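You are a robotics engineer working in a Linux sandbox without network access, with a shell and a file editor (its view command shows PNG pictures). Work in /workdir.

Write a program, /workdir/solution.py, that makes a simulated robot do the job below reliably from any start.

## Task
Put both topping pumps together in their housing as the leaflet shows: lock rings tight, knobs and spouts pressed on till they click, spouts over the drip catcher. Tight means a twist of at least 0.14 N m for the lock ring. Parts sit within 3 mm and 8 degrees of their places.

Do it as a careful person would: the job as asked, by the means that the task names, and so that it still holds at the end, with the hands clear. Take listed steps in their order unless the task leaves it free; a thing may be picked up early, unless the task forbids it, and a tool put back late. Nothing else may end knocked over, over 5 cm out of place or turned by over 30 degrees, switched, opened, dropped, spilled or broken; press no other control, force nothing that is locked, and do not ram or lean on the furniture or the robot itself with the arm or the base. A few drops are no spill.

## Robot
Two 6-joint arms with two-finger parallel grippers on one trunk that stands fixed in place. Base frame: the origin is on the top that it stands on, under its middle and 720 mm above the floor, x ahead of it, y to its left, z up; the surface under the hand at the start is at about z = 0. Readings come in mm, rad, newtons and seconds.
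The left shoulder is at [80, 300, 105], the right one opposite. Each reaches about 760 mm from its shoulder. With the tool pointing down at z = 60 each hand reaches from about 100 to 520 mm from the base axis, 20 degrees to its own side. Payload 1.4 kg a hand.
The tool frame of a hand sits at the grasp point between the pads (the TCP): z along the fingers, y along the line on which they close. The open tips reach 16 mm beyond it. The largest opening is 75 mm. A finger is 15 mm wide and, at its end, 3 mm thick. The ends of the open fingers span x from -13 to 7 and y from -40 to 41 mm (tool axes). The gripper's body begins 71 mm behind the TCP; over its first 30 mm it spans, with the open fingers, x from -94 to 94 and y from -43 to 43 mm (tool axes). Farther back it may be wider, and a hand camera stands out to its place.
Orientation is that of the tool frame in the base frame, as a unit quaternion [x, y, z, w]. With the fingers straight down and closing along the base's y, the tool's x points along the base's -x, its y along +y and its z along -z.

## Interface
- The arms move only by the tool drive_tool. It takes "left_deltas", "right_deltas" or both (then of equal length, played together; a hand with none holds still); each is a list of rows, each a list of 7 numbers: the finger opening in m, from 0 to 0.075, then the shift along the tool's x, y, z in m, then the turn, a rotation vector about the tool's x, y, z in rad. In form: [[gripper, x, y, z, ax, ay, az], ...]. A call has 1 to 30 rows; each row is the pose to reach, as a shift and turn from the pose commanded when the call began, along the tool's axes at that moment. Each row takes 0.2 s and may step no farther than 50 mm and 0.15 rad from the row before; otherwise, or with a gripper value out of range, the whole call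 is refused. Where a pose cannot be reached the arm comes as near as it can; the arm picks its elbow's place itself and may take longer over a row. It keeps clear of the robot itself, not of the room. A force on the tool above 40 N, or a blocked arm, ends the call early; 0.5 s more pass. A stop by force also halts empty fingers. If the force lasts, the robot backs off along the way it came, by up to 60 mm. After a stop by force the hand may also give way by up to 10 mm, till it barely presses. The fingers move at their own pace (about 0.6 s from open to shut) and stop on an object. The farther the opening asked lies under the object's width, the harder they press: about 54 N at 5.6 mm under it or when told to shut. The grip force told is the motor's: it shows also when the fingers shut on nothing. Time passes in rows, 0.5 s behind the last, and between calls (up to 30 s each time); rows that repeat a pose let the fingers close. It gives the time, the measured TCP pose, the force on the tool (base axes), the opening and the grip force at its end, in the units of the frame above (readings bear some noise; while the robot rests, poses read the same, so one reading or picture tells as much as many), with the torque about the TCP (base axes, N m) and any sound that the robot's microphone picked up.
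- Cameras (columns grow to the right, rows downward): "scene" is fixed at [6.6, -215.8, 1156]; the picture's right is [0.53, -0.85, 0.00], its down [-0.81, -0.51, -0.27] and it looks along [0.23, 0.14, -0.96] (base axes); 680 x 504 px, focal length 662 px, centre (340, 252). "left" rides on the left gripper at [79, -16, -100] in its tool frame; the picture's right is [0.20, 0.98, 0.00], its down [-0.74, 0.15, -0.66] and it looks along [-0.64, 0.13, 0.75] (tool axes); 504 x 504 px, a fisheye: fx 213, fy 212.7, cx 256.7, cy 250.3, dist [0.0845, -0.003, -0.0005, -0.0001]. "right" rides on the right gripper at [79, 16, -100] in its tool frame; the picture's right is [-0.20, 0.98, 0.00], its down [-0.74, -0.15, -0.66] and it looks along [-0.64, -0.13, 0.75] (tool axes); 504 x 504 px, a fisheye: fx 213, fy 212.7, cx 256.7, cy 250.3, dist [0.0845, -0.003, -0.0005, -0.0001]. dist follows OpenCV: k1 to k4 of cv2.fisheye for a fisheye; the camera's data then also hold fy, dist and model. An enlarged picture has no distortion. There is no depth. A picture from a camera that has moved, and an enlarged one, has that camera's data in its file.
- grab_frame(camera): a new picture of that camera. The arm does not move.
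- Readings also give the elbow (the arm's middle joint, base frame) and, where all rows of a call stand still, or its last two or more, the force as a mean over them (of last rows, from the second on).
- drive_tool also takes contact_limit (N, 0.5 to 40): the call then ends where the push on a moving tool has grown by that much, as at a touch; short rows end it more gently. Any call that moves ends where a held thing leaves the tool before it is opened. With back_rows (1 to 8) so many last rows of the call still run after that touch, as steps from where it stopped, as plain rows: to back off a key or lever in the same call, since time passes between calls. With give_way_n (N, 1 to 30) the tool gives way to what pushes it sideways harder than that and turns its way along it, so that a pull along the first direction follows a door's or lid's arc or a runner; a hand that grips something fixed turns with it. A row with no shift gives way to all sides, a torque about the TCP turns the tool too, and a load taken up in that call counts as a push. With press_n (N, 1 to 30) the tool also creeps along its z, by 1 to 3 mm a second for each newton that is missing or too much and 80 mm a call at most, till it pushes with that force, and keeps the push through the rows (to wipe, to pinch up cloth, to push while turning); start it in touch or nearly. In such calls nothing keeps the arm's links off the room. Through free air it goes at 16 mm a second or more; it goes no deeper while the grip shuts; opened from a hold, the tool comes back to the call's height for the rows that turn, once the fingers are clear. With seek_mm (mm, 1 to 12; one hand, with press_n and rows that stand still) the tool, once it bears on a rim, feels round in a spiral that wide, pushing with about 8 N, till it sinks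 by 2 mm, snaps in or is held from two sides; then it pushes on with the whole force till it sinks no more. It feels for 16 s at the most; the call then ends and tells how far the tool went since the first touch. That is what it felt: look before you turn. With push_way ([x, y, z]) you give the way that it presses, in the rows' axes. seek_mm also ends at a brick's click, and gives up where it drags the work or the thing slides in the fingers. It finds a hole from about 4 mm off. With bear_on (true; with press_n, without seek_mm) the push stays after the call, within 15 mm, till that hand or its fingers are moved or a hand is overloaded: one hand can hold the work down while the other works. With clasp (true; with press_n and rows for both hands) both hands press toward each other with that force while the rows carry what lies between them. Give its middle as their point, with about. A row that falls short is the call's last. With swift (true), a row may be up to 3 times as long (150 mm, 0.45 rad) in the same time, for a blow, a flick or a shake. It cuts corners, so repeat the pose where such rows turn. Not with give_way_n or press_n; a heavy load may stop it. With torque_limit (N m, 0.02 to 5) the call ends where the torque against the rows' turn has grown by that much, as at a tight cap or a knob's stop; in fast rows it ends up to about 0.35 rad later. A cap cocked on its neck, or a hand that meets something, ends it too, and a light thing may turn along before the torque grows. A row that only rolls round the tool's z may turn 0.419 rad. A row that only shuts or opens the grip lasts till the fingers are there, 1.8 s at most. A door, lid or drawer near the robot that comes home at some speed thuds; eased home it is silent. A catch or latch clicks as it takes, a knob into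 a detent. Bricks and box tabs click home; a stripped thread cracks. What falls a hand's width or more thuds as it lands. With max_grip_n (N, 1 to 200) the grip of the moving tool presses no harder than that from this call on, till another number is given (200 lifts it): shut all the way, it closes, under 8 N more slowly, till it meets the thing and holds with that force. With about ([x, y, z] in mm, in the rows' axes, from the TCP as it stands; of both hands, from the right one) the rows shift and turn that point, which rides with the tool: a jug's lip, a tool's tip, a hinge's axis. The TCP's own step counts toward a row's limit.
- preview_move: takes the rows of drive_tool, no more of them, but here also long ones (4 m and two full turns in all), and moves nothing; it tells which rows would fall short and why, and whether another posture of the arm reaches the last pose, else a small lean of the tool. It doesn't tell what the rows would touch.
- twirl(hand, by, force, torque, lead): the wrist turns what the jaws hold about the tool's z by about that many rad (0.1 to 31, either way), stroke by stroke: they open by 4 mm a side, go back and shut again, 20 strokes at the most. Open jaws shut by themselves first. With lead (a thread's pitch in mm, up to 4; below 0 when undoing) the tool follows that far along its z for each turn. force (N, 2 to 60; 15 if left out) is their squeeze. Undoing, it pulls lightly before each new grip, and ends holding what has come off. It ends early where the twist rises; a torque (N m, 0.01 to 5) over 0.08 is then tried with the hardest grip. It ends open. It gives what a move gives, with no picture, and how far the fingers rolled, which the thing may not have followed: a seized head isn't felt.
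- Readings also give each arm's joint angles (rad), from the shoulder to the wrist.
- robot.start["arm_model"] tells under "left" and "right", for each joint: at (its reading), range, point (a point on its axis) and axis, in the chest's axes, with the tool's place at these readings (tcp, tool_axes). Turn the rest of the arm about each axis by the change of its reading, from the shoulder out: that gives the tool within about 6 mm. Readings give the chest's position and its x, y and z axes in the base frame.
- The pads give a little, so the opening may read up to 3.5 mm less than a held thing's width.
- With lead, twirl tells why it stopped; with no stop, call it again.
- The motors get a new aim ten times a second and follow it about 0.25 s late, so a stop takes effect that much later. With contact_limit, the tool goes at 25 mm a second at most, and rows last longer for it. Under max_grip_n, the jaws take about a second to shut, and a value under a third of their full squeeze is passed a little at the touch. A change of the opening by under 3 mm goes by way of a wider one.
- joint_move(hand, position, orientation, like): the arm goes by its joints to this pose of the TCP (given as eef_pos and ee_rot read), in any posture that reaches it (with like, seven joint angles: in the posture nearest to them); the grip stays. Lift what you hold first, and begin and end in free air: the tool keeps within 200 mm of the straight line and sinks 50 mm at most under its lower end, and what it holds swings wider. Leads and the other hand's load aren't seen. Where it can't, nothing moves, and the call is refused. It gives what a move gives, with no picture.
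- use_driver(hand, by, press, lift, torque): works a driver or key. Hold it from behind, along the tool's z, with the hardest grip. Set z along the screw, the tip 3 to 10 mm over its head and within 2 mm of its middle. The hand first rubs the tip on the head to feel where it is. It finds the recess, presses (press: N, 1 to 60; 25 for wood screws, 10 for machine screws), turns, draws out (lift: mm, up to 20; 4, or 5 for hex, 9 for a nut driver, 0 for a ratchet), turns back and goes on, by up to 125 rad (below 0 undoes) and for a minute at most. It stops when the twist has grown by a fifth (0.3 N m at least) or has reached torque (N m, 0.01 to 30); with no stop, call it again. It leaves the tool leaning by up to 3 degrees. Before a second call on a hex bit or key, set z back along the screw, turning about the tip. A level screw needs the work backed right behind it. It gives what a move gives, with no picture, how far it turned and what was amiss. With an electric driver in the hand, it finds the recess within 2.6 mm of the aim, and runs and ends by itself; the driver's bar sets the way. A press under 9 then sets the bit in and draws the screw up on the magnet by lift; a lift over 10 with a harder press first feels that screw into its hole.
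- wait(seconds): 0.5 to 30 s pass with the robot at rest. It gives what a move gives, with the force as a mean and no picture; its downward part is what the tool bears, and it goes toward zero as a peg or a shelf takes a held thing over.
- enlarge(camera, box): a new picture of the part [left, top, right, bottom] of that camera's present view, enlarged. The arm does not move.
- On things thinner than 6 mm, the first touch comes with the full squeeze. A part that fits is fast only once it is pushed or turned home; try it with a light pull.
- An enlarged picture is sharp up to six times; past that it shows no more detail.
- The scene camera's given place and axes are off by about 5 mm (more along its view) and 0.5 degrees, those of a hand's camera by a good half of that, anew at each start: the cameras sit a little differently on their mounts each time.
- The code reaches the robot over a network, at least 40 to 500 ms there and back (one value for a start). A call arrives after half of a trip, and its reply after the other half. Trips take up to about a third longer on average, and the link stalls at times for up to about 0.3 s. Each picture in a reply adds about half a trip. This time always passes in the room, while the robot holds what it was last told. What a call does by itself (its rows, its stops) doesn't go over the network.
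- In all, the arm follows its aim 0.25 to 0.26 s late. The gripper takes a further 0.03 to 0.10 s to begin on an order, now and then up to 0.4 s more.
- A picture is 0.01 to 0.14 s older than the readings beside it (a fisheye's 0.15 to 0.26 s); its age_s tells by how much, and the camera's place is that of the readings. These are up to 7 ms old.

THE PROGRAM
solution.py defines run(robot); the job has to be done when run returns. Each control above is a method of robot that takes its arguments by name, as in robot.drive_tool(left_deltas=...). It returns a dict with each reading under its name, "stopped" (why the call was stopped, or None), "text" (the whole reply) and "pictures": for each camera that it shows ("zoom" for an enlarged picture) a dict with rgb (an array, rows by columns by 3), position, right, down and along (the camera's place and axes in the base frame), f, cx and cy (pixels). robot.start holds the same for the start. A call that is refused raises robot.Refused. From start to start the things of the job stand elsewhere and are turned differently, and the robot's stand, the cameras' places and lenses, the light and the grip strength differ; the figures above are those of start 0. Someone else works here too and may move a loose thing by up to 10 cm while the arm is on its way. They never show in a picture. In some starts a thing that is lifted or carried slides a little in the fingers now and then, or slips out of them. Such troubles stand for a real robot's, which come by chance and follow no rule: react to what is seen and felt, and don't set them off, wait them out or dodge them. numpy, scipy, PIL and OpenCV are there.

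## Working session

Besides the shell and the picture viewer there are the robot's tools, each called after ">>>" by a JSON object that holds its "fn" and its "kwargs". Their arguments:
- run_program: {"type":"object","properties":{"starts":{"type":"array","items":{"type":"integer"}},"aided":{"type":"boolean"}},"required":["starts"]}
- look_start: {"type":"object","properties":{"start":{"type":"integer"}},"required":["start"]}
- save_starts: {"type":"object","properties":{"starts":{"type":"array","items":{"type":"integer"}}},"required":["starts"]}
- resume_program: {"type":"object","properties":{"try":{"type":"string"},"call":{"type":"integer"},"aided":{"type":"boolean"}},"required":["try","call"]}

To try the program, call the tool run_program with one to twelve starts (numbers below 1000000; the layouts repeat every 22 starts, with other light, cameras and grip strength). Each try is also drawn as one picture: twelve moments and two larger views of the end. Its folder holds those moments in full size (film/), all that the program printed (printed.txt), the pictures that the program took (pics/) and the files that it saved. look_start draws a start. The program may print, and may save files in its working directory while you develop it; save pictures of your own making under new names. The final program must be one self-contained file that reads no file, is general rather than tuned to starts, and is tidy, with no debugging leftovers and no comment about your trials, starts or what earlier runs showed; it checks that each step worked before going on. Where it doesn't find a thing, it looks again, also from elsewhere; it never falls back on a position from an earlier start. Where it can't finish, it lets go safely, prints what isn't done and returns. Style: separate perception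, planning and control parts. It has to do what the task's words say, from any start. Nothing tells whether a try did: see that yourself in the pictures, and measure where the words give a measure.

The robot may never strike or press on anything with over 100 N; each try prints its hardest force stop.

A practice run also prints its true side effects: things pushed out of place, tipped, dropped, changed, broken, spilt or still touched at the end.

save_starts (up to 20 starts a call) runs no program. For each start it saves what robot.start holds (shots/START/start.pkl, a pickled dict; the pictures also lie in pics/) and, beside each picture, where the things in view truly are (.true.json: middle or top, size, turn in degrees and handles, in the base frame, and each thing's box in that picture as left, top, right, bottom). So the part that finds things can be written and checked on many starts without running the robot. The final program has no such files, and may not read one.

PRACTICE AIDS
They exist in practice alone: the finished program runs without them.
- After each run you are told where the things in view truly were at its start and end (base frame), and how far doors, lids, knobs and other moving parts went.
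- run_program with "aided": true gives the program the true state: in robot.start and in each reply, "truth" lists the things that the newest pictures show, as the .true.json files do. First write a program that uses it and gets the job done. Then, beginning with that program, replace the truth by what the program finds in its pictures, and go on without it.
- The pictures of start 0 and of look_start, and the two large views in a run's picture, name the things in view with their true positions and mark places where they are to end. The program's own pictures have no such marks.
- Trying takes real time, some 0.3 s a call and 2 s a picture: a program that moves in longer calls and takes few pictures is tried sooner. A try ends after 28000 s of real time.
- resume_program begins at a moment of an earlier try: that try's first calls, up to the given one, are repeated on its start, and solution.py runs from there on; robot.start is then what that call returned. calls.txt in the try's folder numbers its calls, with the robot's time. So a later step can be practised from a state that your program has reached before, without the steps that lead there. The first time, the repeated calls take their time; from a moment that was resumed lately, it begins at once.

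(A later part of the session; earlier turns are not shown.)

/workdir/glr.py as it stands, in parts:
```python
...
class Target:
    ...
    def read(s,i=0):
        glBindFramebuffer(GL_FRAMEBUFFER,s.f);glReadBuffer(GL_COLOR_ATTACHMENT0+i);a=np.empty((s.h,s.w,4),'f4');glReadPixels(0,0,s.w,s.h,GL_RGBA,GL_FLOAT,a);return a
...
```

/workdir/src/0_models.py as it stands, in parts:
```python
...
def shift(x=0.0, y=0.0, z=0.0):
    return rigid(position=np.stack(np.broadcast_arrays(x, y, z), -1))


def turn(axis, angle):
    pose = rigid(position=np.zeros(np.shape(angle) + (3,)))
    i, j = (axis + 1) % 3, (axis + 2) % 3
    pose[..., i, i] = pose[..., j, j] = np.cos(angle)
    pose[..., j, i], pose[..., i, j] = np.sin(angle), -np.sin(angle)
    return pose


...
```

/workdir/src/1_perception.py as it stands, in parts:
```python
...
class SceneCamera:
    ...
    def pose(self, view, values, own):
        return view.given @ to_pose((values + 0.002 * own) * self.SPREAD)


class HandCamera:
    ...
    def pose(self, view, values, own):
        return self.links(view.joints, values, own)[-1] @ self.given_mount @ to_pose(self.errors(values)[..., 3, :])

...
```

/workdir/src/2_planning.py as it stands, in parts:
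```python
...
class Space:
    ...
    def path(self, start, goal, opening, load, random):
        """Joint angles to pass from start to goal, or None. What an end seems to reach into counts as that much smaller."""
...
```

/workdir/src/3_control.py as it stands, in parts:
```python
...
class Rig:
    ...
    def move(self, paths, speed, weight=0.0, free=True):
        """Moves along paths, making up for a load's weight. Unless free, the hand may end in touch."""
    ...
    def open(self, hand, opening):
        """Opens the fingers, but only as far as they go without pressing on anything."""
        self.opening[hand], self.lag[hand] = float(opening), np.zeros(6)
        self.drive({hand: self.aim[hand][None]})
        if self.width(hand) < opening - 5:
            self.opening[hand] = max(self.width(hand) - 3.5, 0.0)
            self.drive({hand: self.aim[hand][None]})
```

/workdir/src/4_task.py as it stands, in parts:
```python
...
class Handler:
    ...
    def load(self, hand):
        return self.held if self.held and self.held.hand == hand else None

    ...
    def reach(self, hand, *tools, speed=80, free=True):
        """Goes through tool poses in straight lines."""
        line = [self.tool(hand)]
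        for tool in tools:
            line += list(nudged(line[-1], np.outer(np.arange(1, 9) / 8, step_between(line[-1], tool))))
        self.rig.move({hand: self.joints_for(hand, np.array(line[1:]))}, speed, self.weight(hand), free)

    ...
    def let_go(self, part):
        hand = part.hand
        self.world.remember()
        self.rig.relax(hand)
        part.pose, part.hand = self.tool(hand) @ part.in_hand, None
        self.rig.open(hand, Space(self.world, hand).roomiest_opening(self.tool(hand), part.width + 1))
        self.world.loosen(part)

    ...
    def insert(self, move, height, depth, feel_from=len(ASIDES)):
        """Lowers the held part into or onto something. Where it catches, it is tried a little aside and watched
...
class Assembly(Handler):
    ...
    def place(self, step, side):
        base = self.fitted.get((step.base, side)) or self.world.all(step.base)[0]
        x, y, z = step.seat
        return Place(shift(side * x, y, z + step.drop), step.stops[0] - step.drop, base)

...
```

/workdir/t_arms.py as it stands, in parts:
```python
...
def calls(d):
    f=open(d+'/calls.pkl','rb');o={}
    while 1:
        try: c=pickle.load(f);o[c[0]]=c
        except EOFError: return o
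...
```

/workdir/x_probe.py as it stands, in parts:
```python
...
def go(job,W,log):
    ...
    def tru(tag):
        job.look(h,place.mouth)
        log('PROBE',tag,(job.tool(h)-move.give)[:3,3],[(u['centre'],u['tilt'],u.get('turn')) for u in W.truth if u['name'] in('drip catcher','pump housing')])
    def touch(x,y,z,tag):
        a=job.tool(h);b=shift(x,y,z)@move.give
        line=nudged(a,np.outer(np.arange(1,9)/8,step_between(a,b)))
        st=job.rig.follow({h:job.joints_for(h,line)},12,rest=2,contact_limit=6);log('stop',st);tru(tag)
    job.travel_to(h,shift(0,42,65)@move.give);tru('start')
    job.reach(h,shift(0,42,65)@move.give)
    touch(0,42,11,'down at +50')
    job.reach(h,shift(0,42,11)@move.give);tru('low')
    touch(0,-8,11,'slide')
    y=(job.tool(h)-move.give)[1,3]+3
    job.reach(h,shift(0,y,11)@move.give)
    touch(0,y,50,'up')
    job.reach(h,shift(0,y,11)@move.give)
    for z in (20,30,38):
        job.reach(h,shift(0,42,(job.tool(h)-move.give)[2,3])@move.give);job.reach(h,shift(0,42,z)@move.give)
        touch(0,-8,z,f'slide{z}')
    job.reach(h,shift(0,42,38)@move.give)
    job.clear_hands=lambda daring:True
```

```bash
cd /workdir; d=$(ls -d runs/029*); echo $d; grep -v "seen\|look\|travel" $d/log.txt | cut -c1-250 | head -50
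```

```text
runs/029_start210
  36    0.0 plan <catcher right from [ 268. -586.    9.] to [ 114. -136.    9.] w39.0 g[ -0. -13.  20.] gz[ 0.  0. -1.] tilt 0/0> 0.1s
  36    0.0 post_watcher right _ [ 114.2 -136.2   82. ]
  37   49.3   . l 20  [226.8 -22.3 185.3] F [-2.6  1.6 -1.9] T [-0.02, -0.03, -0.01] w 75.0  
  37   49.3 take <catcher right from [ 268. -586.    9.] to [ 114. -136.    9.] w39.0 g[ -0. -13.  20.] gz[ 0.  0. -1.] tilt 0/0>
  37   49.3  approach <catcher right from [ 268. -586.    9.] to [ 114. -136.    9.] w39.0 g[ -0. -13.  20.] gz[ 0.  0. -1.] tilt 0/0>
  38   53.6    . r 18  [ 263.3 -568.2   73.5] F [ 0.   0.8 -0.2] T [0.0, 0.01, 0.01] w 50.1  
  40   56.0   . r 6  [ 266.7 -571.5   20. ] F [ 1.2 -1.3  4.6] T [-0.03, 0.12, 0.02] w 50.1  
  42   57.8   . r 3  [ 266.7 -571.3   20.2] F [ 0.5 -1.4  3.8] T [0.03, 0.11, -0.02] w 50.1  
  44   59.8  . r 1 {'max_grip_n': 50} [ 265.8 -570.3   20. ] F [ 0.2 -1.3  3.5] T [0.04, 0.1, 0.0] w 38.2  
  45   61.5  . r 5  [ 264.3 -567.1   57.2] F [ 0.8 -0.7 -1.7] T [-0.01, -0.02, 0.0] w 38.2  
  46   68.7  . r 30  [ 232.3 -202.3  243.8] F [-0.2 -0.5 -3. ] T [0.0, 0.0, -0.04] w 38.2  
  47   73.8  . r 22  [121.4 -76.6 103.1] F [ 0.  -0.4 -0.6] T [-0.02, 0.01, -0.01] w 38.2  
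  50   73.8 PROBE start [ 0.9 47.2 71.3] [([179.0, -133.0, 41.0], 0, None), ([113.0, -88.0, 90.0], 2, None)]
  51   76.4 . r 3  [119.7 -79.8  98.1] F [ 0.1  0.2 -1.4] T [0.02, 0.01, 0.03] w 38.2  
  52   82.4 . r 27 {'contact_limit': 6} [117.8 -78.6  44.1] F [-0.2  0.2 -0.3] T [0.0, -0.02, 0.02] w 38.2  
  52   82.4 stop None
  55   82.4 PROBE down at +50 [-1.7 44.5 12.1] [([179.0, -133.0, 41.0], 0, None), ([110.0, -91.0, 31.0], 1, None)]
  56   85.0 . r 3  [119.  -80.6  43.4] F [-0.4 -0.7 -0.9] T [0.05, 0.02, -0.02] w 38.2  
  59   85.0 PROBE low [-0.5 42.6 11.2] [([179.0, -133.0, 41.0], 0, None), ([111.0, -92.0, 30.0], 1, None)]
  60   91.7 . r 24 {'contact_limit': 6} [ 124.1 -110.6   49. ] F [1.4 3.6 0.3] T [-0.04, 0.04, 0.07] w 38.2  
  60   91.7 stop None
  63   91.7 PROBE slide [ 3.7 13.8 17. ] [([179.0, -133.0, 41.0], 0, None), ([117.0, -120.0, 36.0], 5, None)]
  64   95.0 . r 6  [ 124.4 -107.8   42. ] F [ 1.  -1.  -2.7] T [0.11, -0.04, 0.2] w 38.2  
  65   99.9 . r 21 {'contact_limit': 6} [ 119.5 -105.2   80.7] F [ 0.9  0.2 -0.7] T [-0.01, -0.03, 0.01] w 38.2  
  65   99.9 stop None
  68   99.9 PROBE up [-0.3 18.7 48.9] [([179.0, -133.0, 41.0], 0, None), ([112.0, -117.0, 68.0], 1, None)]
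  69  103.0 . r 5  [118.4 -97.7  48.4] F [0.1 1.  0.5] T [0.03, -0.02, 0.01] w 38.6  
  70  104.4 . r 4  [119.2 -85.1  48.5] F [-0.2  0.4  0.4] T [0.01, -0.05, 0.01] w 38.6  
  71  105.7 . r 3  [118.7 -84.8  48.7] F [ 0.4 -0.7 -1.4] T [0.01, -0.01, 0.0] w 38.6  
  72  109.6 . r 23 {'contact_limit': 6} [117.5 -97.1  54.7] F [-0.3 -0.1 -0.5] T [0.03, 0.0, -0.02] w 38.6 stopped in row 16 (right hand): the force on the tool changed by as much as was asked; the commanded pose now lies on the row's line, as far al
  72  109.6 stop stopped in row 16 (right hand): the force on the tool changed by as much as was asked; the commanded pose now lies on the row's line, as far along as the tool got
  75  109.6 PROBE slide20 [-2.3 26.6 22.3] [([179.0, -133.0, 41.0], 0, None), ([110.0, -108.0, 41.0], 15, None)]
  76  112.4 . r 4  [120.1 -87.7  51.5] F [ 0.5 -1.  -0.2] T [0.02, -0.02, 0.0] w 38.6  
  77  113.7 . r 3  [120.  -82.6  61.2] F [ 1.4  1.5 -0.4] T [0.04, -0.03, 0.01] w 38.6  
  78  117.9 . r 25 {'contact_limit': 6} [ 121.1 -100.6   65.2] F [-0.2 -0.5 -0.7] T [0.04, -0.02, 0.0] w 38.6 stopped in row 17 (right hand): the force on the tool changed by as much as was asked; the commanded pose now lies on the row's line, as far
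  78  117.9 stop stopped in row 17 (right hand): the force on the tool changed by as much as was asked; the commanded pose now lies on the row's line, as far along as the tool got
  81  117.9 PROBE slide30 [ 1.7 22.6 33.9] [([179.0, -133.0, 41.0], 0, None), ([114.0, -112.0, 52.0], 15, None)]
  82  120.7 . r 4  [117.5 -82.4  66. ] F [-0.3  0.  -1.1] T [-0.01, 0.0, 0.04] w 38.6  
  83  122.0 . r 3  [118.6 -80.1  70.9] F [-0.5  0.1 -0.7] T [0.04, 0.03, 0.0] w 38.6  
  84  127.9 . r 26 {'contact_limit': 6} [ 119.1 -118.8   73.5] F [-0.5  2.4  0.8] T [-0.01, 0.08, -0.1] w 38.6  
  84  127.9 stop None
  87  127.9 PROBE slide38 [-0.2  4.  43.8] [([179.0, -133.0, 41.0], 0, None), ([112.0, -129.0, 60.0], 14, None)]
  88  131.1 . r 6  [118.7 -81.1  66.6] F [ 0.6 -0.8 -1.4] T [-0.01, 0.01, 0.03] w 38.6  
  88  131.1 recover
  88  131.1 END cpu 6.525451305 0
```

```bash
cd /workdir; cat > /tmp/hm.py <<'E'
import sys,glob,pickle,numpy as np
sys.path.insert(0,'/workdir')
for d in sorted(glob.glob('/workdir/runs/02[0-7]*'))+sorted(glob.glob('/workdir/runs/01[5-8]*')):
    try: f=open(d+'/calls.pkl','rb')
    except: continue
    P=[]
    try:
        while True:
            r=pickle.load(f)[3]
            for u in r.get('truth') or []:
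                if u['name']=='pump housing': P.append(list(u['centre'])+[u.get('yaw',0)]);last=u
    except Exception: pass
    if P: print(d[14:],np.ptp(P,axis=0),end='; ')
print(last)
E
timeout 500 python3 /tmp/hm.py
```

```text
020_start111 [0. 0. 0. 0.]; 020_start117 [0. 1. 0. 1.]; 020_start129 [0. 0. 0. 0.]; 020_start131 [0. 0. 0. 0.]; 021_start132 [1. 1. 0. 1.]; 021_start134 [0. 0. 0. 0.]; 021_start136 [0. 0. 0. 0.]; 021_start140 [1. 1. 0. 0.]; 022_start133 [0. 0. 0. 0.]; 022_start137 [0. 0. 0. 0.]; 022_start139 [0. 0. 0. 0.]; 022_start143 [0. 0. 0. 0.]; 022_start144 [0. 0. 0. 0.]; 022_start148 [0. 0. 0. 0.]; 022_start151 [0. 0. 0. 0.]; 022_start153 [0. 0. 0. 0.]; 023_start133 [0. 0. 0. 0.]; 023_start137 [0. 0. 0. 0.]; 023_start139 [0. 0. 0. 0.]; 023_start143 [0. 0. 0. 0.]; 023_start144 [0. 0. 0. 0.]; 023_start148 [0. 0. 0. 0.]; 023_start151 [0. 0. 0. 0.]; 023_start153 [0. 0. 0. 0.]; 024_start157 [0. 0. 0. 0.]; 024_start160 [0. 0. 0. 0.]; 024_start163 [0. 0. 0. 0.]; 024_start164 [0. 0. 0. 1.]; 024_start167 [0. 0. 0. 0.]; 024_start168 [0. 0. 0. 0.]; 024_start169 [0. 1. 0. 0.]; 024_start171 [0. 0. 0. 0.]; 025_start156 [0. 0. 0. 0.]; 025_start158 [0. 0. 0. 0.]; 025_start161 [0. 0. 0. 0.]; 025_start165 [0. 1. 0. 0.]; 025_start172 [0. 0. 0. 0.]; 025_start173 [0. 0. 0. 0.]; 025_start174 [0. 0. 0. 0.]; 025_start175 [1. 1. 0. 0.]; 027_start193 [0. 0. 0. 0.]; 027_start210 [2. 1. 0. 1.]; 015_start0 [0. 0. 0. 0.]; 015_start1 [0. 0. 0. 0.]; 015_start10 [0. 0. 0. 0.]; 015_start3 [0. 0. 0. 0.]; 016_start53 [0. 0. 0. 0.]; 016_start55 [0. 0. 0. 0.]; 016_start58 [0. 0. 0. 0.]; 016_start64 [0. 0. 0. 0.]; 017_start44 [0. 0. 0. 0.]; 017_start61 [0. 0. 0. 0.]; 017_start75 [0. 0. 0. 0.]; 017_start80 [0. 0. 0. 0.]; 018_start49 [0. 0. 0. 0.]; 018_start66 [0. 0. 0. 0.]; 018_start77 [0. 0.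 0. 0.]; 018_start83 [0. 0. 0. 0.]; {'name': 'pump housing', 'centre': [389.0, -39.0, 41.0], 'size': [200.0, 198.0, 82.0], 'yaw': 87.0, 'tilt': 0, 'foot_top_z': [0.0, 82.0]}
```

```bash
cd /workdir; python3 - <<'E'
s=open('x_probe.py').read()
a=s.index("    touch(0,-8,11,'slide')");b=s.index("    job.clear_hands")
s=s[:a]+"""    piv=place.pose@shift(90,0,0)
    if piv[1,3]>place.pose[1,3]: piv=place.pose@shift(-90,0,0)
    piv=shift(*piv[:3,3]);g0=move.give
    def tl(y,z,dip): return piv@shift(0,y,z)@turn(X,dip)@inv(piv)@g0
    job.reach(h,tl(42,9,0.05),speed=20);tru('tilted')
    job.reach(h,tl(42,-2,0.05),speed=10,free=False);tru('down')
    job.reach(h,shift(x=3)@tl(42,-2,0.05),shift(x=-3)@tl(42,-2,0.05),tl(42,-2,0.05),speed=10,free=False);tru('wiggled')
    for y in (30,20,10,0,-5):
        job.reach(h,tl(y,-1,0.04),speed=10,free=False);tru(f'y{y}')
    job.reach(h,tl(0,-1,0),speed=10,free=False);tru('in')
"""+s[b:]
open('x_probe.py','w').write(s)
E
```

```text
(no output)
```

>>> {"fn": "resume_program", "kwargs": {"try": "028_start210", "call": 36, "aided": true}}

```text
start 210: the program ran to its end; ended at 131 s after 60 calls; force stops 0; side effects: drip pan is still touched; picture: runs/030_start210/film.png
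truly, at the start (base frame, mm): pump housing middle [179.0, -133.0, 41.0], turned -88.0 degrees; drip catcher middle [269.0, -582.0, 10.0], turned 168.0 degrees; pump jar middle [361.0, 239.0, 57.0], turned -1.0 degrees; pump body middle [383.0, 76.0, 65.0], turned 145.0 degrees; valve ball middle [556.0, 227.0, 8.0], turned -48.0 degrees; return spring middle [163.0, 150.0, 11.0], turned 90.0 degrees; plunger middle [142.0, 215.0, 9.0], turned 85.0 degrees; pump jar middle [523.0, -484.0, 54.0], turned -172.0 degrees; pump body middle [394.0, -328.0, 65.0], turned 83.0 degrees; valve ball middle [408.0, -142.0, 8.0], turned 86.0 degrees; return spring middle [322.0, -149.0, 35.0], turned -175.0 degrees; plunger middle [441.0, -478.0, 50.0], turned -105.0 degrees; lock ring middle [120.0, 112.0, 9.0], turned -120.0 degrees; pump knob middle [324.0, -40.0, 13.0], turned -145.0 degrees; spout middle [431.0, 247.0, 13.0], turned 118.0 degrees; lock ring middle [382.0, -435.0, 17.0], turned -65.0 degrees
truly, at the end (base frame, mm): pump housing middle [179.0, -133.0, 41.0], turned -88.0 degrees; drip catcher middle [115.0, -138.0, 51.0], turned 94.0 degrees; pump jar middle [361.0, 239.0, 57.0], turned -1.0 degrees; pump body middle [383.0, 76.0, 65.0], turned 145.0 degrees; valve ball middle [556.0, 227.0, 8.0], turned -48.0 degrees; return spring middle [163.0, 150.0, 11.0], turned 90.0 degrees; plunger middle [142.0, 215.0, 9.0], turned 85.0 degrees; pump jar middle [523.0, -484.0, 54.0], turned -172.0 degrees; pump body middle [394.0, -328.0, 65.0], turned 83.0 degrees; valve ball middle [408.0, -142.0, 8.0], turned 86.0 degrees; return spring middle [322.0, -149.0, 35.0], turned -175.0 degrees; plunger middle [441.0, -478.0, 50.0], turned -105.0 degrees; lock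 ring middle [120.0, 112.0, 9.0], turned -120.0 degrees; pump knob middle [324.0, -40.0, 13.0], turned -145.0 degrees; lock ring middle [382.0, -435.0, 17.0], turned -65.0 degrees; pump knob middle [354.0, -214.0, 13.0], turned -36.0 degrees
done 0 fitted 0 missing []
```

```bash
cd /workdir; d=$(ls -d runs/030*); echo $d; grep -v "seen\|look\|travel" $d/log.txt | cut -c1-200 | tail -20
```

```text
runs/030_start210
  64   91.6 . r 8  [119.2 -82.8  42.8] F [-1.1  1.3  6. ] T [-0.53, -0.07, -0.12] w 38.1  
  67   91.6 PROBE down [ 0.4 40.1 10.3] [([179.0, -133.0, 41.0], 0, None), ([112.0, -95.0, 29.0], 3, None)]
  68   96.4 . r 14  [120.6 -83.6  42. ] F [-0.9  1.7  6.1] T [-0.59, -0.08, -0.09] w 38.1  
  71   96.4 PROBE wiggled [ 1.5 39.8  9.5] [([179.0, -133.0, 41.0], 0, None), ([114.0, -95.0, 28.0], 3, None)]
  72  100.5 . r 11  [121.2 -88.2  43. ] F [-0.5  2.5  5.3] T [-0.42, -0.09, -0.04] w 38.1  
  75  100.5 PROBE y30 [ 2.5 34.8 10.4] [([179.0, -133.0, 41.0], 0, None), ([115.0, -100.0, 30.0], 4, None)]
  76  105.5 . r 15  [123.1 -97.5  44. ] F [-0.8  2.   7. ] T [-0.54, -0.04, -0.03] w 38.1  
  79  105.5 PROBE y20 [ 4.2 26.  11.3] [([179.0, -133.0, 41.0], 0, None), ([117.0, -109.0, 30.0], 4, None)]
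  80  111.0 . r 18  [ 124.  -107.2   43.3] F [-1.1  1.4  5.3] T [-0.54, -0.06, 0.01] w 38.1  
  83  111.0 PROBE y10 [ 4.5 15.8 10.9] [([179.0, -133.0, 41.0], 0, None), ([118.0, -119.0, 30.0], 4, None)]
  84  116.3 . r 17  [ 124.3 -115.3   43.7] F [0.1 1.3 6.1] T [-0.57, -0.05, -0.02] w 38.1  
  87  116.3 PROBE y0 [ 4.8  8.  11.4] [([179.0, -133.0, 41.0], 0, None), ([118.0, -127.0, 30.0], 5, None)]
  88  121.7 . r 17  [ 124.9 -121.8   43. ] F [-0.6  1.7  5.1] T [-0.45, -0.06, 0.02] w 38.1  
  91  121.7 PROBE y-5 [ 5.4  1.1 10.7] [([179.0, -133.0, 41.0], 0, None), ([118.0, -134.0, 30.0], 4, None)]
  92  127.6 . r 20  [ 124.9 -122.7   37.3] F [0.1 0.2 3.4] T [-0.38, -0.06, 0.01] w 38.1  
  95  127.6 PROBE in [5.9 0.4 5.2] [([179.0, -133.0, 41.0], 0, None), ([119.0, -135.0, 24.0], 2, None)]
  95  127.6 recover
  95  127.6  back_off right True
  96  130.8   . r 6  [ 122.5 -127.9   75.4] F [ -0.6  -2.9 -13.6] T [0.89, -0.33, 0.02] w 39.1  
  96  130.8 END cpu 7.669044492 0
```

```bash
cd /workdir; python3 - <<'E'
s=open('x_probe.py').read()
a=s.index("    piv=place.pose@shift(90");b=s.index("    job.clear_hands")
s=s[:a]+"""    piv=place.pose@shift(90,-26,0);g0=move.give
    def tl(x,y,z,dx,dy): return piv@shift(x,-y,z)@turn(X,dy)@turn(Y,dx)@inv(piv)@g0
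    job.reach(h,tl(-42,-5,9,0.05,0.1),speed=20);tru('tilted')
    job.reach(h,tl(-42,-5,0,0.05,0.1),tl(-42,6,-1,0.05,0.1),tl(-42,5,-1,0.05,0),speed=15,free=False);tru('down')
    for y in (30,20,10,0,-5):
        job.reach(h,tl(-y,2,-1,0.04,0),speed=10,free=False);tru(f'y{y}')
    job.reach(h,tl(3,0,-1,0,0),speed=10,free=False);tru('in')
    job.let_go(job.held)
"""+s[b:]
s=s.replace("u.get('turn')","u['yaw']")
open('x_probe.py','w').write(s)
E
```

```text
(no output)
```

>>> {"fn": "resume_program", "kwargs": {"try": "028_start210", "call": 36, "aided": true}}

```text
start 210: the program ran to its end; ended at 126 s after 58 calls; force stops 0; side effects: none; picture: runs/031_start210/film.png
truly, at the start (base frame, mm): pump housing middle [179.0, -133.0, 41.0], turned -88.0 degrees; drip catcher middle [269.0, -582.0, 10.0], turned 168.0 degrees; pump jar middle [361.0, 239.0, 57.0], turned -1.0 degrees; pump body middle [383.0, 76.0, 65.0], turned 145.0 degrees; valve ball middle [556.0, 227.0, 8.0], turned -48.0 degrees; return spring middle [163.0, 150.0, 11.0], turned 90.0 degrees; plunger middle [142.0, 215.0, 9.0], turned 85.0 degrees; pump jar middle [523.0, -484.0, 54.0], turned -172.0 degrees; pump body middle [394.0, -328.0, 65.0], turned 83.0 degrees; valve ball middle [408.0, -142.0, 8.0], turned 86.0 degrees; return spring middle [322.0, -149.0, 35.0], turned -175.0 degrees; plunger middle [441.0, -478.0, 50.0], turned -105.0 degrees; lock ring middle [120.0, 112.0, 9.0], turned -120.0 degrees; pump knob middle [324.0, -40.0, 13.0], turned -145.0 degrees; spout middle [431.0, 247.0, 13.0], turned 118.0 degrees; lock ring middle [382.0, -435.0, 17.0], turned -65.0 degrees
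truly, at the end (base frame, mm): pump housing middle [179.0, -133.0, 41.0], turned -88.0 degrees; drip catcher middle [111.0, -137.0, 19.0], turned 92.0 degrees; pump jar middle [361.0, 239.0, 57.0], turned -1.0 degrees; pump body middle [383.0, 76.0, 65.0], turned 145.0 degrees; valve ball middle [556.0, 227.0, 8.0], turned -48.0 degrees; return spring middle [163.0, 150.0, 11.0], turned 90.0 degrees; plunger middle [142.0, 215.0, 9.0], turned 85.0 degrees; pump jar middle [523.0, -484.0, 54.0], turned -172.0 degrees; pump body middle [394.0, -328.0, 65.0], turned 83.0 degrees; valve ball middle [408.0, -142.0, 8.0], turned 86.0 degrees; return spring middle [322.0, -149.0, 35.0], turned -175.0 degrees; plunger middle [441.0, -478.0, 50.0], turned -105.0 degrees; lock ring middle [120.0, 112.0, 9.0], turned -120.0 degrees; pump knob middle [324.0, -40.0, 13.0], turned -145.0 degrees; lock ring middle [382.0, -435.0, 17.0], turned -65.0 degrees; pump knob middle [354.0, -214.0, 13.0], turned -36.0 degrees
done 0 fitted 0 missing []
```

```bash
cd /workdir; d=$(ls -d runs/031*); echo $d; grep -v "seen\|look\|travel" $d/log.txt | cut -c1-200 | tail -24
```

```text
runs/031_start210
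  59   84.9 PROBE low [-0.6 42.7 11.1] [([179.0, -133.0, 41.0], 0, -88.0), ([111.0, -93.0, 30.0], 1, 92.0)]
  60   89.3 . r 12  [120.9 -82.4  49.3] F [-0.7  0.5 -1.4] T [-0.01, 0.0, 0.02] w 38.3  
  63   89.3 PROBE tilted [ 2.2 40.8 16.4] [([179.0, -133.0, 41.0], 0, -88.0), ([115.0, -94.0, 34.0], 6, 92.0)]
  64   95.3 . r 20  [114.9 -82.9  38.6] F [0.8 0.9 0.3] T [0.01, -0.01, 0.03] w 38.3  
  67   95.3 PROBE down [-3.8 40.5  6. ] [([179.0, -133.0, 41.0], 0, -88.0), ([108.0, -95.0, 24.0], 4, 92.0)]
  68   99.4 . r 11  [116.8 -90.5  37.8] F [0.1 0.5 0.4] T [0.06, 0.03, -0.02] w 38.3  
  71   99.4 PROBE y30 [-1.9 32.7  4.9] [([179.0, -133.0, 41.0], 0, -88.0), ([109.0, -102.0, 23.0], 4, 92.0)]
  72  103.7 . r 12  [ 116.8 -101.9   37.2] F [-0.2  1.   1. ] T [-0.14, 0.05, -0.04] w 38.3  
  75  103.7 PROBE y20 [-2.2 21.7  4.5] [([179.0, -133.0, 41.0], 0, -88.0), ([109.0, -114.0, 23.0], 3, 92.0)]
  76  107.8 . r 11  [ 117.8 -112.4   37. ] F [0.1 0.2 0.6] T [0.07, 0.02, -0.05] w 38.3  
  79  107.8 PROBE y10 [-1.6 11.7  3.6] [([179.0, -133.0, 41.0], 0, -88.0), ([110.0, -124.0, 23.0], 3, 92.0)]
  80  111.6 . r 10  [ 118.4 -121.5   37.4] F [-1.5 -0.1  2.5] T [-0.31, 0.12, -0.08] w 38.3  
  83  111.6 PROBE y0 [-1.7  2.5  3.9] [([179.0, -133.0, 41.0], 0, -88.0), ([111.0, -133.0, 23.0], 3, 92.0)]
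  84  115.3 . r 9  [ 118.4 -125.8   37.9] F [-0.5  1.3  1.1] T [-0.16, 0.05, -0.01] w 38.3  
  87  115.3 PROBE y-5 [-1.6 -1.3  4.5] [([179.0, -133.0, 41.0], 0, -88.0), ([111.0, -137.0, 24.0], 4, 92.0)]
  88  120.4 . r 15  [ 118.6 -124.8   33.2] F [0.  0.  0.1] T [0.1, 0.08, -0.02] w 38.3  
  91  120.4 PROBE in [-1.3 -0.8 -0.2] [([179.0, -133.0, 41.0], 0, -88.0), ([111.0, -137.0, 19.0], 2, 92.0)]
  91  120.4 let_go catcher
  92  122.7  . r 2  [ 117.5 -124.1   33. ] F [0.6 0.3 0.4] T [-0.06, 0.01, 0.07] w 38.3  
  93  123.8  . r 1  [ 117.6 -124.1   33. ] F [0.5 0.2 0.1] T [-0.04, -0.03, -0.01] w 50.4  
  93  123.8 recover
  93  123.8  back_off right True
  94  125.7   . r 6  [ 118.3 -124.1   86.9] F [-0.9  0.   0.2] T [0.0, -0.02, 0.04] w 50.4  
  94  125.7 END cpu 6.837885452 0
```

```bash
cd /workdir
cat layouts.py | head -30; grep -n "def loosen" -A28 src/1_perception.py; grep -n "^ADRIFT\|^SEATED\|^SWIVELLING\|^SCREWED\|^NUDGED\|^[A-Z_]* = " src/1_perception.py
```

```text
import json,glob,numpy as np,os,pickle
def load():
    L={}
    for d in glob.glob('/workdir/shots/*'):
        i=int(d.split('/')[-1])
        for f in glob.glob(d+'/pics/*.true.json'):
            for t in json.load(open(f))['things']:
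                l=L.setdefault(i%22,[])
                if not any(t['name']==u['name'] and np.linalg.norm(np.subtract(t['centre'],u['centre']))<12 for u in l): l.append(t)
    return L
if __name__=='__main__':
    L=load()
    sh={'pump housing':'H','drip catcher':'C','pump jar':'J','pump body':'B','valve ball':'o','return spring':'S','plunger':'P','lock ring':'R','pump knob':'K','spout':'T'}
    for i in sorted(L):
        l=sorted(L[i],key=lambda t:list(sh).index(t['name']) if t['name'] in sh else 99)
        s=pickle.load(open(f'shots/{i if i!=2 else 24}/start.pkl','rb'))
        print(i,len(l),' '.join(f"{sh.get(t['name'],t['name'])}({t['centre'][0]:.0f},{t['centre'][1]:.0f},{t['centre'][2]:.0f}"+(f" y{t['yaw']:.0f}" if t['name'] in('pump housing',) else '')+(f" T{t['tilt']}" if t['tilt'] and t['name']!='valve ball' else '')+')' for t in l), '|',np.round(s['left_eef_pos']),np.round(s['right_eef_pos']))
372:    def loosen(self, thing, pose=None, spread=None, since=None):
373-        """The thing has moved, or may have: earlier pictures no longer hold it. Without a spread it rests."""
374-        self.memory.add([thing], *self.prior(thing)(thing.pose))
375-        self.memory.eliminate(thing)
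376-        self.memory = self.memory.extended([thing])
377-        thing.pose = thing.pose if pose is None else pose
378-        thing.belief = spread and (thing.pose, spread)
379-        thing.since = self.count if since is None else since
380-        for view in self.views:
381-            view.matches.pop(thing, None)
382-
383-    def admit(self, thing):
384-        self.things.append(thing)
385-        self.memory = self.memory.extended([thing])
386-
387-    def forget(self, thing):
388-        self.loosen(thing)
389-        self.memory.eliminate(thing)
390-        self.things.remove(thing)
391-        self.last_loss = self.count
392-
393-    def shelves(self):
394-        """The surfaces above the table that a part may lie on: each a pose and a solid."""
395-        return ([(board.pose, board.shape.solids[0]) for board in self.all("left board") + self.all("right board")]
396-                + [(body.pose, body.shape.solids[1]) for body in self.all("body") if body.fitted])
397-
398-    def floor(self, points):
399-        """The height of what is under each point."""
400-        height = np.zeros(points.shape[:-1])
74:SIGHTING = np.dtype([("mark", int), ("view", int), ("origin", float, 3), ("ray", float, 3), ("blur", float),
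611:LOOKALIKE = {"brown knob": "red knob", "red knob": "brown knob"}
612:FAR_SLACKS = (20, 20, 14, 10, 8, 5, 3, 2, 1.5, 1.5)
614:SEATED = (1.5, 1.5, 1.0, 0.01, 0.01, 0.02)
615:SCREWED = (1.5, 1.5, 3.0, 0.01, 0.01, 0.02)
616:SWIVELLING = (1.5, 1.5, 1.0, 0.01, 0.01, 0.5)
617:ADRIFT = (5.0, 5.0, 5.0, 0.1, 0.1, 0.1)
```

```bash
cd /workdir; sed -n '/^class World/,$p' src/1_perception.py
```

```text
class World:
    """All that the pictures have shown: where the things are, and where the cameras and hands truly were."""

    def __init__(self, mounts):
        self.detector = Detector()
        self.cameras = {"scene": SceneCamera(), **{hand: HandCamera(hand, mounts[hand]) for hand in HANDS}}
        self.doubt = {name: np.eye(len(camera.values)) for name, camera in self.cameras.items()}
        self.memory = Equations({name: len(camera.values) for name, camera in self.cameras.items()})
        self.things, self.views = [], []
        self.count = self.last_loss = 0   # the number of views so far, and when a thing was last lost
        self.random = np.random.default_rng(0)

    def all(self, kind):
        return [thing for thing in self.things if thing.kind == kind]

    def missing(self):
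        return [kind for kind, shape in SHAPES.items() if len(self.all(kind)) < shape.count]

    def add_view(self, camera, picture, joints=None, opening=None):
        view = View(self.count, camera, picture, self.detector, joints, opening)
        self.count += 1
        self.views.append(view)
        self.register(view)
        return view

    def remember(self, keep=0):
        """Boils all but the newest views down to equations."""
        while len(self.views) > keep:
            view = self.views.pop(0)
            self.memory = self.memory.extended([view])
            self.add_equations(self.memory, view, 0.3)
            self.memory.eliminate(view)

    def loosen(self, thing, pose=None, spread=None, since=None):
        """The thing has moved, or may have: earlier pictures no longer hold it. Without a spread it rests."""
        self.memory.add([thing], *self.prior(thing)(thing.pose))
        self.memory.eliminate(thing)
        self.memory = self.memory.extended([thing])
        thing.pose = thing.pose if pose is None else pose
        thing.belief = spread and (thing.pose, spread)
        thing.since = self.count if since is None else since
        for view in self.views:
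            view.matches.pop(thing, None)

    def admit(self, thing):
        self.things.append(thing)
        self.memory = self.memory.extended([thing])

    def forget(self, thing):
        self.loosen(thing)
        self.memory.eliminate(thing)
        self.things.remove(thing)
        self.last_loss = self.count

    def shelves(self):
        """The surfaces above the table that a part may lie on: each a pose and a solid."""
        return ([(board.pose, board.shape.solids[0]) for board in self.all("left board") + self.all("right board")]
                + [(body.pose, body.shape.solids[1]) for body in self.all("body") if body.fitted])

    def floor(self, points):
        """The height of what is under each point."""
        height = np.zeros(points.shape[:-1])
        for pose, solid in self.shelves():
            over = (abs(carry(inv(pose), points)[..., :2] - solid[:2]) < solid[3:5]).all(-1)
            height[over] = pose[Z, 3] + solid[Z] + solid[3 + Z]
        return height

    def resting(self, shape):
        """The prior of a loose thing: it touches what is under it, and mostly rests in one of its usual ways."""
        def prior(pose):
            hull = carry(pose, shape.hull)
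            foot = hull[hull[:, Z] < hull[:, Z].min() + 1]
            floors = self.floor(np.vstack([foot + (x, y, 0) for x in (-4, 4) for y in (-4, 4)])) * (not shape.flat)
            drops = floors - foot[:, Z].mean()
            rows = np.vstack([lever(foot - pose[:3, 3]).mean(0)[Z], np.eye(6)[3:5]])
            values = np.r_[drops[abs(drops).argmin()], np.cross(shape.nearest_rest(pose), UP)[:2]]
            astride = np.ptp(self.floor(hull[hull[:, Z] < hull[:, Z].min() + 10.5])) > 0
            tilt = 1e-4 if len(shape.marks) == 1 else np.hypot(0.12 if astride else 0.008, norm(values[1:]) / 1.8)
            spread = np.array([0.02, 1e-4, 1e-4] if shape.flat else [np.hypot(0.5, min(values[0], 0) / 1.8), tilt, tilt])
            return rows / spread[:, None], values / spread
        return prior

    def prior(self, thing):
        return near_to(*thing.belief) if thing.belief else self.resting(thing.shape)

    def landmarks(self, view):
        """The marks of all things that stood still since this view: owners, numbers, kinds of mark, places."""
        things = [thing for thing in self.things if thing.since <= view.number and not thing.hand]
        return (np.array([thing for thing in things for _ in thing.shape.marks], object),
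                np.array([i for thing in things for i in range(len(thing.shape.marks))], int),
                np.array([mark for thing in things for mark in thing.shape.mark_ids], int),
                np.vstack([carry(thing.pose, thing.shape.marks) for thing in things] + [np.zeros((0, 3))]))

    def locate(self, view):
        """Sets a view's pose from the calibration; gives its slopes by the shared and the view's own values."""
        camera = self.cameras[view.camera]
        values = np.r_[camera.values, view.own]
        values = np.vstack([values, values + 1e-4 * np.eye(len(values))])
        poses = camera.pose(view, values[:, :-6], values[:, -6:])
        view.pose = poses[0]
        return step_between(poses[0], poses[1:]).T / 1e-4

    def register(self, view):
        """Matches a view's marks to the known things, however unsure the camera's pose still is."""
        view.own, view.matches = np.zeros(6), {}
        slopes = self.locate(view)
        doubt = slopes[:, :-6] @ self.doubt[view.camera] @ slopes[:, :-6].T + 2 * slopes[:, -6:] @ slopes[:, -6:].T
        doubt += np.diag([1] * 3 + [1e-5] * 3)
        _, _, marks, points = self.landmarks(view)
        seen = view.sightings()
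        i, j = np.nonzero(marks[:, None] == seen["mark"])
        levers = lever(points[i] - view.pose[:3, 3])
        near = agreement(points[i], seen[j], 1.3 * np.sqrt(np.einsum("nij,jk,nik->n", levers, doubt, levers))) > 0.1
        points, seen, levers = points[i[near]], seen[j[near]], levers[near]
        if len(points) < 3:
            return
        weigh, error = ray_errors(points, seen, 1e3)
        rows = weigh @ levers
        normal, pull = 3e5 * np.swapaxes(rows, 1, 2) @ rows, 3e5 * np.einsum("nij,ni->nj", rows, error)
        picks = self.random.choice(len(points), (400, 3), p=seen["trust"] / seen["trust"].sum())
        steps = np.linalg.solve(normal[picks].sum(1) + inv(doubt), pull[picks].sum(1)[..., None])[..., 0]
        steps[0] = 0
        poses = nudged(view.pose, steps)
        votes = agreement(carry(view.pose @ inv(poses), points), seen, 2.5) @ seen["trust"]
        view.pose = poses[np.argmax(votes - 0.1 * ((steps @ inv(doubt)) * steps).sum(1))]
        self.match(view, 3)
        view.own = np.linalg.lstsq(slopes[:, -6:], step_between(poses[0], view.pose))[0]

    def match(self, view, slack=1.5):
        owners, numbers, marks, points = self.landmarks(view)
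        i, j, _ = best_pairs(points, marks, placed(view.seen, view.pose), slack)
        view.matches = {thing: (numbers[i][owners[i] == thing], j[owners[i] == thing])
                        for thing in dict.fromkeys(owners[i])}

    def adjust(self, rounds=3):
        """Bundle adjustment of the things, the calibration and each view, matching the marks anew each round."""
        for slack in np.linspace(1, 0, rounds):
            system = self.memory.extended(self.views)
            for name, camera in self.cameras.items():
                system.add([name], np.eye(len(camera.values)), -camera.values)
            for thing in self.things:
                system.add([thing], np.diag([0.01] * 3 + [1] * 3), np.zeros(6))
                if thing.shape.symmetry == 0:
                    system.add([thing], np.r_[0, 0, 0, 1e3 * thing.pose[:3, Z]][None], np.zeros(1))
                if not thing.hand:
                    system.add([thing], *self.prior(thing)(thing.pose))
            for view in self.views:
                self.add_equations(system, view, slack)
            doubt = inv(system.normal)
            step = doubt @ system.pull
            self.memory.pull -= self.memory.normal @ step[:len(self.memory.pull)]
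            for name, camera in self.cameras.items():
                columns = system.columns([name])
                camera.values, self.doubt[name] = camera.values + step[columns], doubt[np.ix_(columns, columns)]
            for thing in self.things:
                thing.pose = nudged(thing.pose, step[system.columns([thing])])
            for view in self.views:
                view.own = view.own + step[system.columns([view])]
                self.locate(view)
                self.match(view, 1.5 + slack)

    def add_equations(self, system, view, slack):
        """A view's equations in its camera's values, its own, and the steps of the things that it shows."""
        system.add([view], np.eye(6), -view.own)
        if view.opening is not None:
            system.add([view.camera], *self.cameras[view.camera].fingertip_equations(view))
        if not view.matches:
            return
        slopes = self.locate(view)
        points = [carry(thing.pose, thing.shape.marks[i]) for thing, (i, _) in view.matches.items()]
        seen = placed(view.seen[np.concatenate([j for _, j in view.matches.values()])], view.pose)
        weigh, error = ray_errors(np.vstack(points), seen, slack)
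        by_thing = block_diag(*[lever(p - thing.pose[:3, 3]).reshape(-1, 6) for p, thing in zip(points, view.matches)])
        rows = np.concatenate([-lever(np.vstack(points) - view.pose[:3, 3]) @ slopes,
                               by_thing.reshape(len(seen), 3, -1)], -1)
        system.add([view.camera, view, *view.matches], (weigh @ rows).reshape(3 * len(seen), -1), -error.ravel())

    def propose(self, kind, sightings):
        """The best place for a loose thing of this kind among these sightings, and its support."""
        shape, best, to_beat = SHAPES[kind], (None, 0.0), 0.0
        clear = sightings[np.isin(sightings["mark"], shape.mark_ids) & (sightings["trust"] > 0.2)]
        for pose in rough_poses(kind, clear)[:4]:
            pose, support = fit_pose(shape, pose, sightings, self.resting(shape))
            varied = (support > 0.25).sum() >= min(len(support), 5 if len(support) > 8 else 3 - shape.flat)
            merit = np.sqrt(1 + 3 * support).sum()
            if kind in LOOKALIKE and fit_pose(SHAPES[LOOKALIKE[kind]], pose, sightings, self.resting(shape))[1][0] > support[0]:
                continue
            if varied and support.sum() > enough_support(shape) and merit > to_beat and not self.occupied(shape, pose):
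                best, to_beat = (pose, support.sum()), 1.02 * merit
        return best

    def hints(self, kind):
        """Up to three places where stray marks of a kind of thing gather."""
        seen = sightings_in(self.views)
        seen = seen[np.isin(seen["mark"], SHAPES[kind].mark_ids) & (seen["ray"][:, Z] < -0.2)]
        spots, found = np.array([at_height(sighting, 25.0)[0] for sighting in seen]).reshape(-1, 3), []
        votes = agreement(spots[:, None], seen, 30) @ seen["trust"] * on_table(spots)
        while len(found) < 3 and votes.max(initial=0) > 0.6:
            found.append(spots[votes.argmax()])
            votes *= norm(spots - found[-1], axis=1) > 110
        return found

    def occupied(self, shape, pose):
        """Whether a thing with this pose would lie within one of another kind."""
        middle = carry(pose, shape.middle[None])
        return any(solid_distance(carry(inv(other.pose), middle), other.shape.solids)[0] < (other.shape.radius < 80)
                   for other in self.things if other.shape is not shape and not (shape.flat or other.shape.flat))

    def discover(self, views, kinds=SHAPES):
        """Adds the things that are still missing, as far as these views show them."""
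        for kind in kinds:
            while kind in self.missing():
                pose, _ = self.propose(kind, sightings_in(views))
                if pose is None:
                    break
                self.admit(Thing(kind, pose, views[0].number))
                for view in views:
                    self.match(view, 3)

    def revise(self, views):
        """Follows the things that these views show somewhere else than before. Gives them."""
        moved = []
        for thing in self.things:
            if thing.fitted or thing.hand or not any(view.covers(thing.middle) for view in views):
                continue
            seen = sightings_in(views, thing)
            seen = seen[norm(np.cross(thing.middle - seen["origin"], seen["ray"]), axis=1) < 140 + 2 * thing.shape.radius]
            to_beat = 1.5 * support_for(thing, views) + 0.3
            if seen["trust"] @ np.isin(seen["mark"], thing.shape.mark_ids) < to_beat:
                continue
            pose, support = self.propose(thing.kind, seen)
            if support > to_beat and norm(carry(pose, thing.shape.middle[None]) - thing.middle) < 140 + thing.shape.radius:
                motion = pose @ inv(thing.pose)
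                for part in self.things:
                    if part.fitted and thing.kind == "housing":
                        self.loosen(part, motion @ part.pose, SEATED, views[0].number)
                self.loosen(thing, pose, since=views[0].number)
                moved.append(thing)
                for view in views:
                    self.match(view, 3)
        return moved

    def follow(self, part, views, guesses):
        """Fits a part that isn't on the table. Gives each mark's support.

        Each guess is a pose and a prior; the first is the expected one."""
        seen = sightings_in(views, part)
        part.pose, best = fit_pose(part.shape, guesses[0][0], seen, guesses[0][1], (4, 4, 3, 2, 1.5, 1.5))
        to_beat = 1.3 * best.sum() + 0.8
        for pose, prior in guesses:
            pose, support = fit_pose(part.shape, pose, seen, prior, FAR_SLACKS)
            if support.sum() > to_beat:
                part.pose, best, to_beat = pose, support, 1.1 * support.sum()
        for view in views:
            i, j, _ = best_pairs(carry(part.pose, part.shape.marks), part.shape.mark_ids, placed(view.seen, view.pose), 3)
            if part.hand:
                view.seen = np.delete(view.seen, j)
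            self.match(view)
        return best

    def astray(self, part, seat, play, views, evidence):
        """The pose of a part that these views show off its seat with so much evidence, or None."""
        shape, seen = part.shape, sightings_in(views, part)
        seen = seen[norm(np.cross(part.middle - seen["origin"], seen["ray"]), axis=1) < 250]
        seated = fit_pose(shape, seat, seen, near_to(seat, np.array(SEATED) / 10), (0.6 * play,))[1].sum()
        near, near_support = fit_pose(shape, seat, seen, near_to(seat, ADRIFT), FAR_SLACKS)
        for pose, support in sorted([(near, near_support.sum() + 0.3), self.propose(part.kind, seen)], key=lambda p: -p[1]):
            if support > 1.6 * seated + evidence:
                return pose
        return None


LOOKALIKE = {"brown knob": "red knob", "red knob": "brown knob"}
FAR_SLACKS = (20, 20, 14, 10, 8, 5, 3, 2, 1.5, 1.5)
# How far a part in the housing may be from where it is expected: three shifts and three turns.
SEATED = (1.5, 1.5, 1.0, 0.01, 0.01, 0.02)
SCREWED = (1.5, 1.5, 3.0, 0.01, 0.01, 0.02)
SWIVELLING = (1.5, 1.5, 1.0, 0.01, 0.01, 0.5)
ADRIFT = (5.0, 5.0, 5.0, 0.1, 0.1, 0.1)


def sightings_in(views, of=None):
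    return np.concatenate([view.sightings(of) for view in views] + [np.zeros(0, SIGHTING)])


def support_for(thing, views):
    """About how many of its marks these views show where they should be."""
    support = 0.0
    for view in views:
        seen = view.sightings(thing)
        _, j, agree = best_pairs(carry(thing.pose, thing.shape.marks), thing.shape.mark_ids, seen, 1.5)
        support += agree @ seen["trust"][j]
    return support


def at_height(sighting, heights):
    return sighting["origin"] + np.outer((heights - sighting["origin"][Z]) / sighting["ray"][Z], sighting["ray"])


def enough_support(shape):
    return min(0.65 * len(shape.marks), 2.2)


def on_table(points):
    return (points[..., X] > -150) & (points[..., X] < 700) & (abs(points[..., Y]) < 900)


def rough_poses(kind, sightings):
    """Poses of a thing for which many of these sightings vote, the best first."""
    shape, (turns, odds) = SHAPES[kind], trial_turns(kind)
    marks = carry(turns, shape.marks)
    heights = marks[..., Z] - carry(turns, shape.hull)[..., Z].min(1, keepdims=True)
    seeds, trials = sightings[sightings["ray"][:, Z] < -0.1], []
    rank = 3 * seeds["trust"] - seeds["ray"][:, Z]
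    for _ in range(min(len(seeds), 9)):
        seed = seeds[rank.argmax()]
        rank[rank.argmax()] = -np.inf
        rank -= 0.5 * (seeds["mark"] == seed["mark"])
        ray = at_height(seed, np.arange(0, 270, 3.0))
        others = sightings[(sightings["mark"] == seed["mark"]) & (sightings["view"] != seed["view"])]
        crossing = ray[(agreement(ray[:, None], others, 3) @ others["trust"]).argmax(), Z]
        near = sightings[norm(np.cross(ray[::20, None] - sightings["origin"], sightings["ray"]), axis=2).min(0)
                         < 2 * shape.radius + 30]
        i, j = np.nonzero(shape.mark_ids[:, None] == near["mark"])
        groups = np.flatnonzero(np.diff(i, prepend=-1) | np.diff(near["view"][j], prepend=-1))
        for k in np.flatnonzero(shape.mark_ids == seed["mark"]):
            for height in (heights[:, k] + 3, np.maximum(heights[:, k], crossing)):
                origins = at_height(seed, height) - marks[:, k]
                agree = agreement(marks[:, i] + origins[:, None], near[j], 4 + shape.radius / 12)
                votes = np.maximum.reduceat(agree * near["trust"][j], groups, axis=1).sum(1) * odds * on_table(origins)
                trials.append((votes.max(), shift(*origins[votes.argmax()]) @ turns[votes.argmax()]))
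    poses = []
    for votes, pose in sorted(trials, key=lambda trial: -trial[0]):
        points = carry(pose, shape.marks)
        new = all(norm(points[:, None] - carry(other, shape.marks), axis=2).min(1).max() > 6 for other in poses)
        if new and votes > 0.4 * enough_support(shape):
            poses.append(pose)
    return poses


@cache
def trial_turns(kind):
    """Orientations to try for a thing, and how much each is to be expected."""
    shape = SHAPES[kind]
    ups = list(shape.rests)
    if len(shape.marks) == 1:
        return np.eye(4)[None], np.ones(1)
    if not shape.flat:
        ups += [(turn(Z, side) @ turn(Y, tilt))[:3, Z] for tilt in (0.1, 0.45, 0.9, 1.35, 1.8, 2.25)
                for side in np.arange(1 if shape.symmetry == 0 else 10) * PI / 5]
    turns = turn(Z, np.arange(24) * PI / 12) @ np.array([levelling(up) for up in ups])[:, None]
    odds = [0.65 if i >= len(shape.rests) else 1 if up[Z] == ups[0][Z] else 0.8 for i, up in enumerate(ups)]
    return turns.reshape(-1, 4, 4), np.repeat(odds, 24)
```

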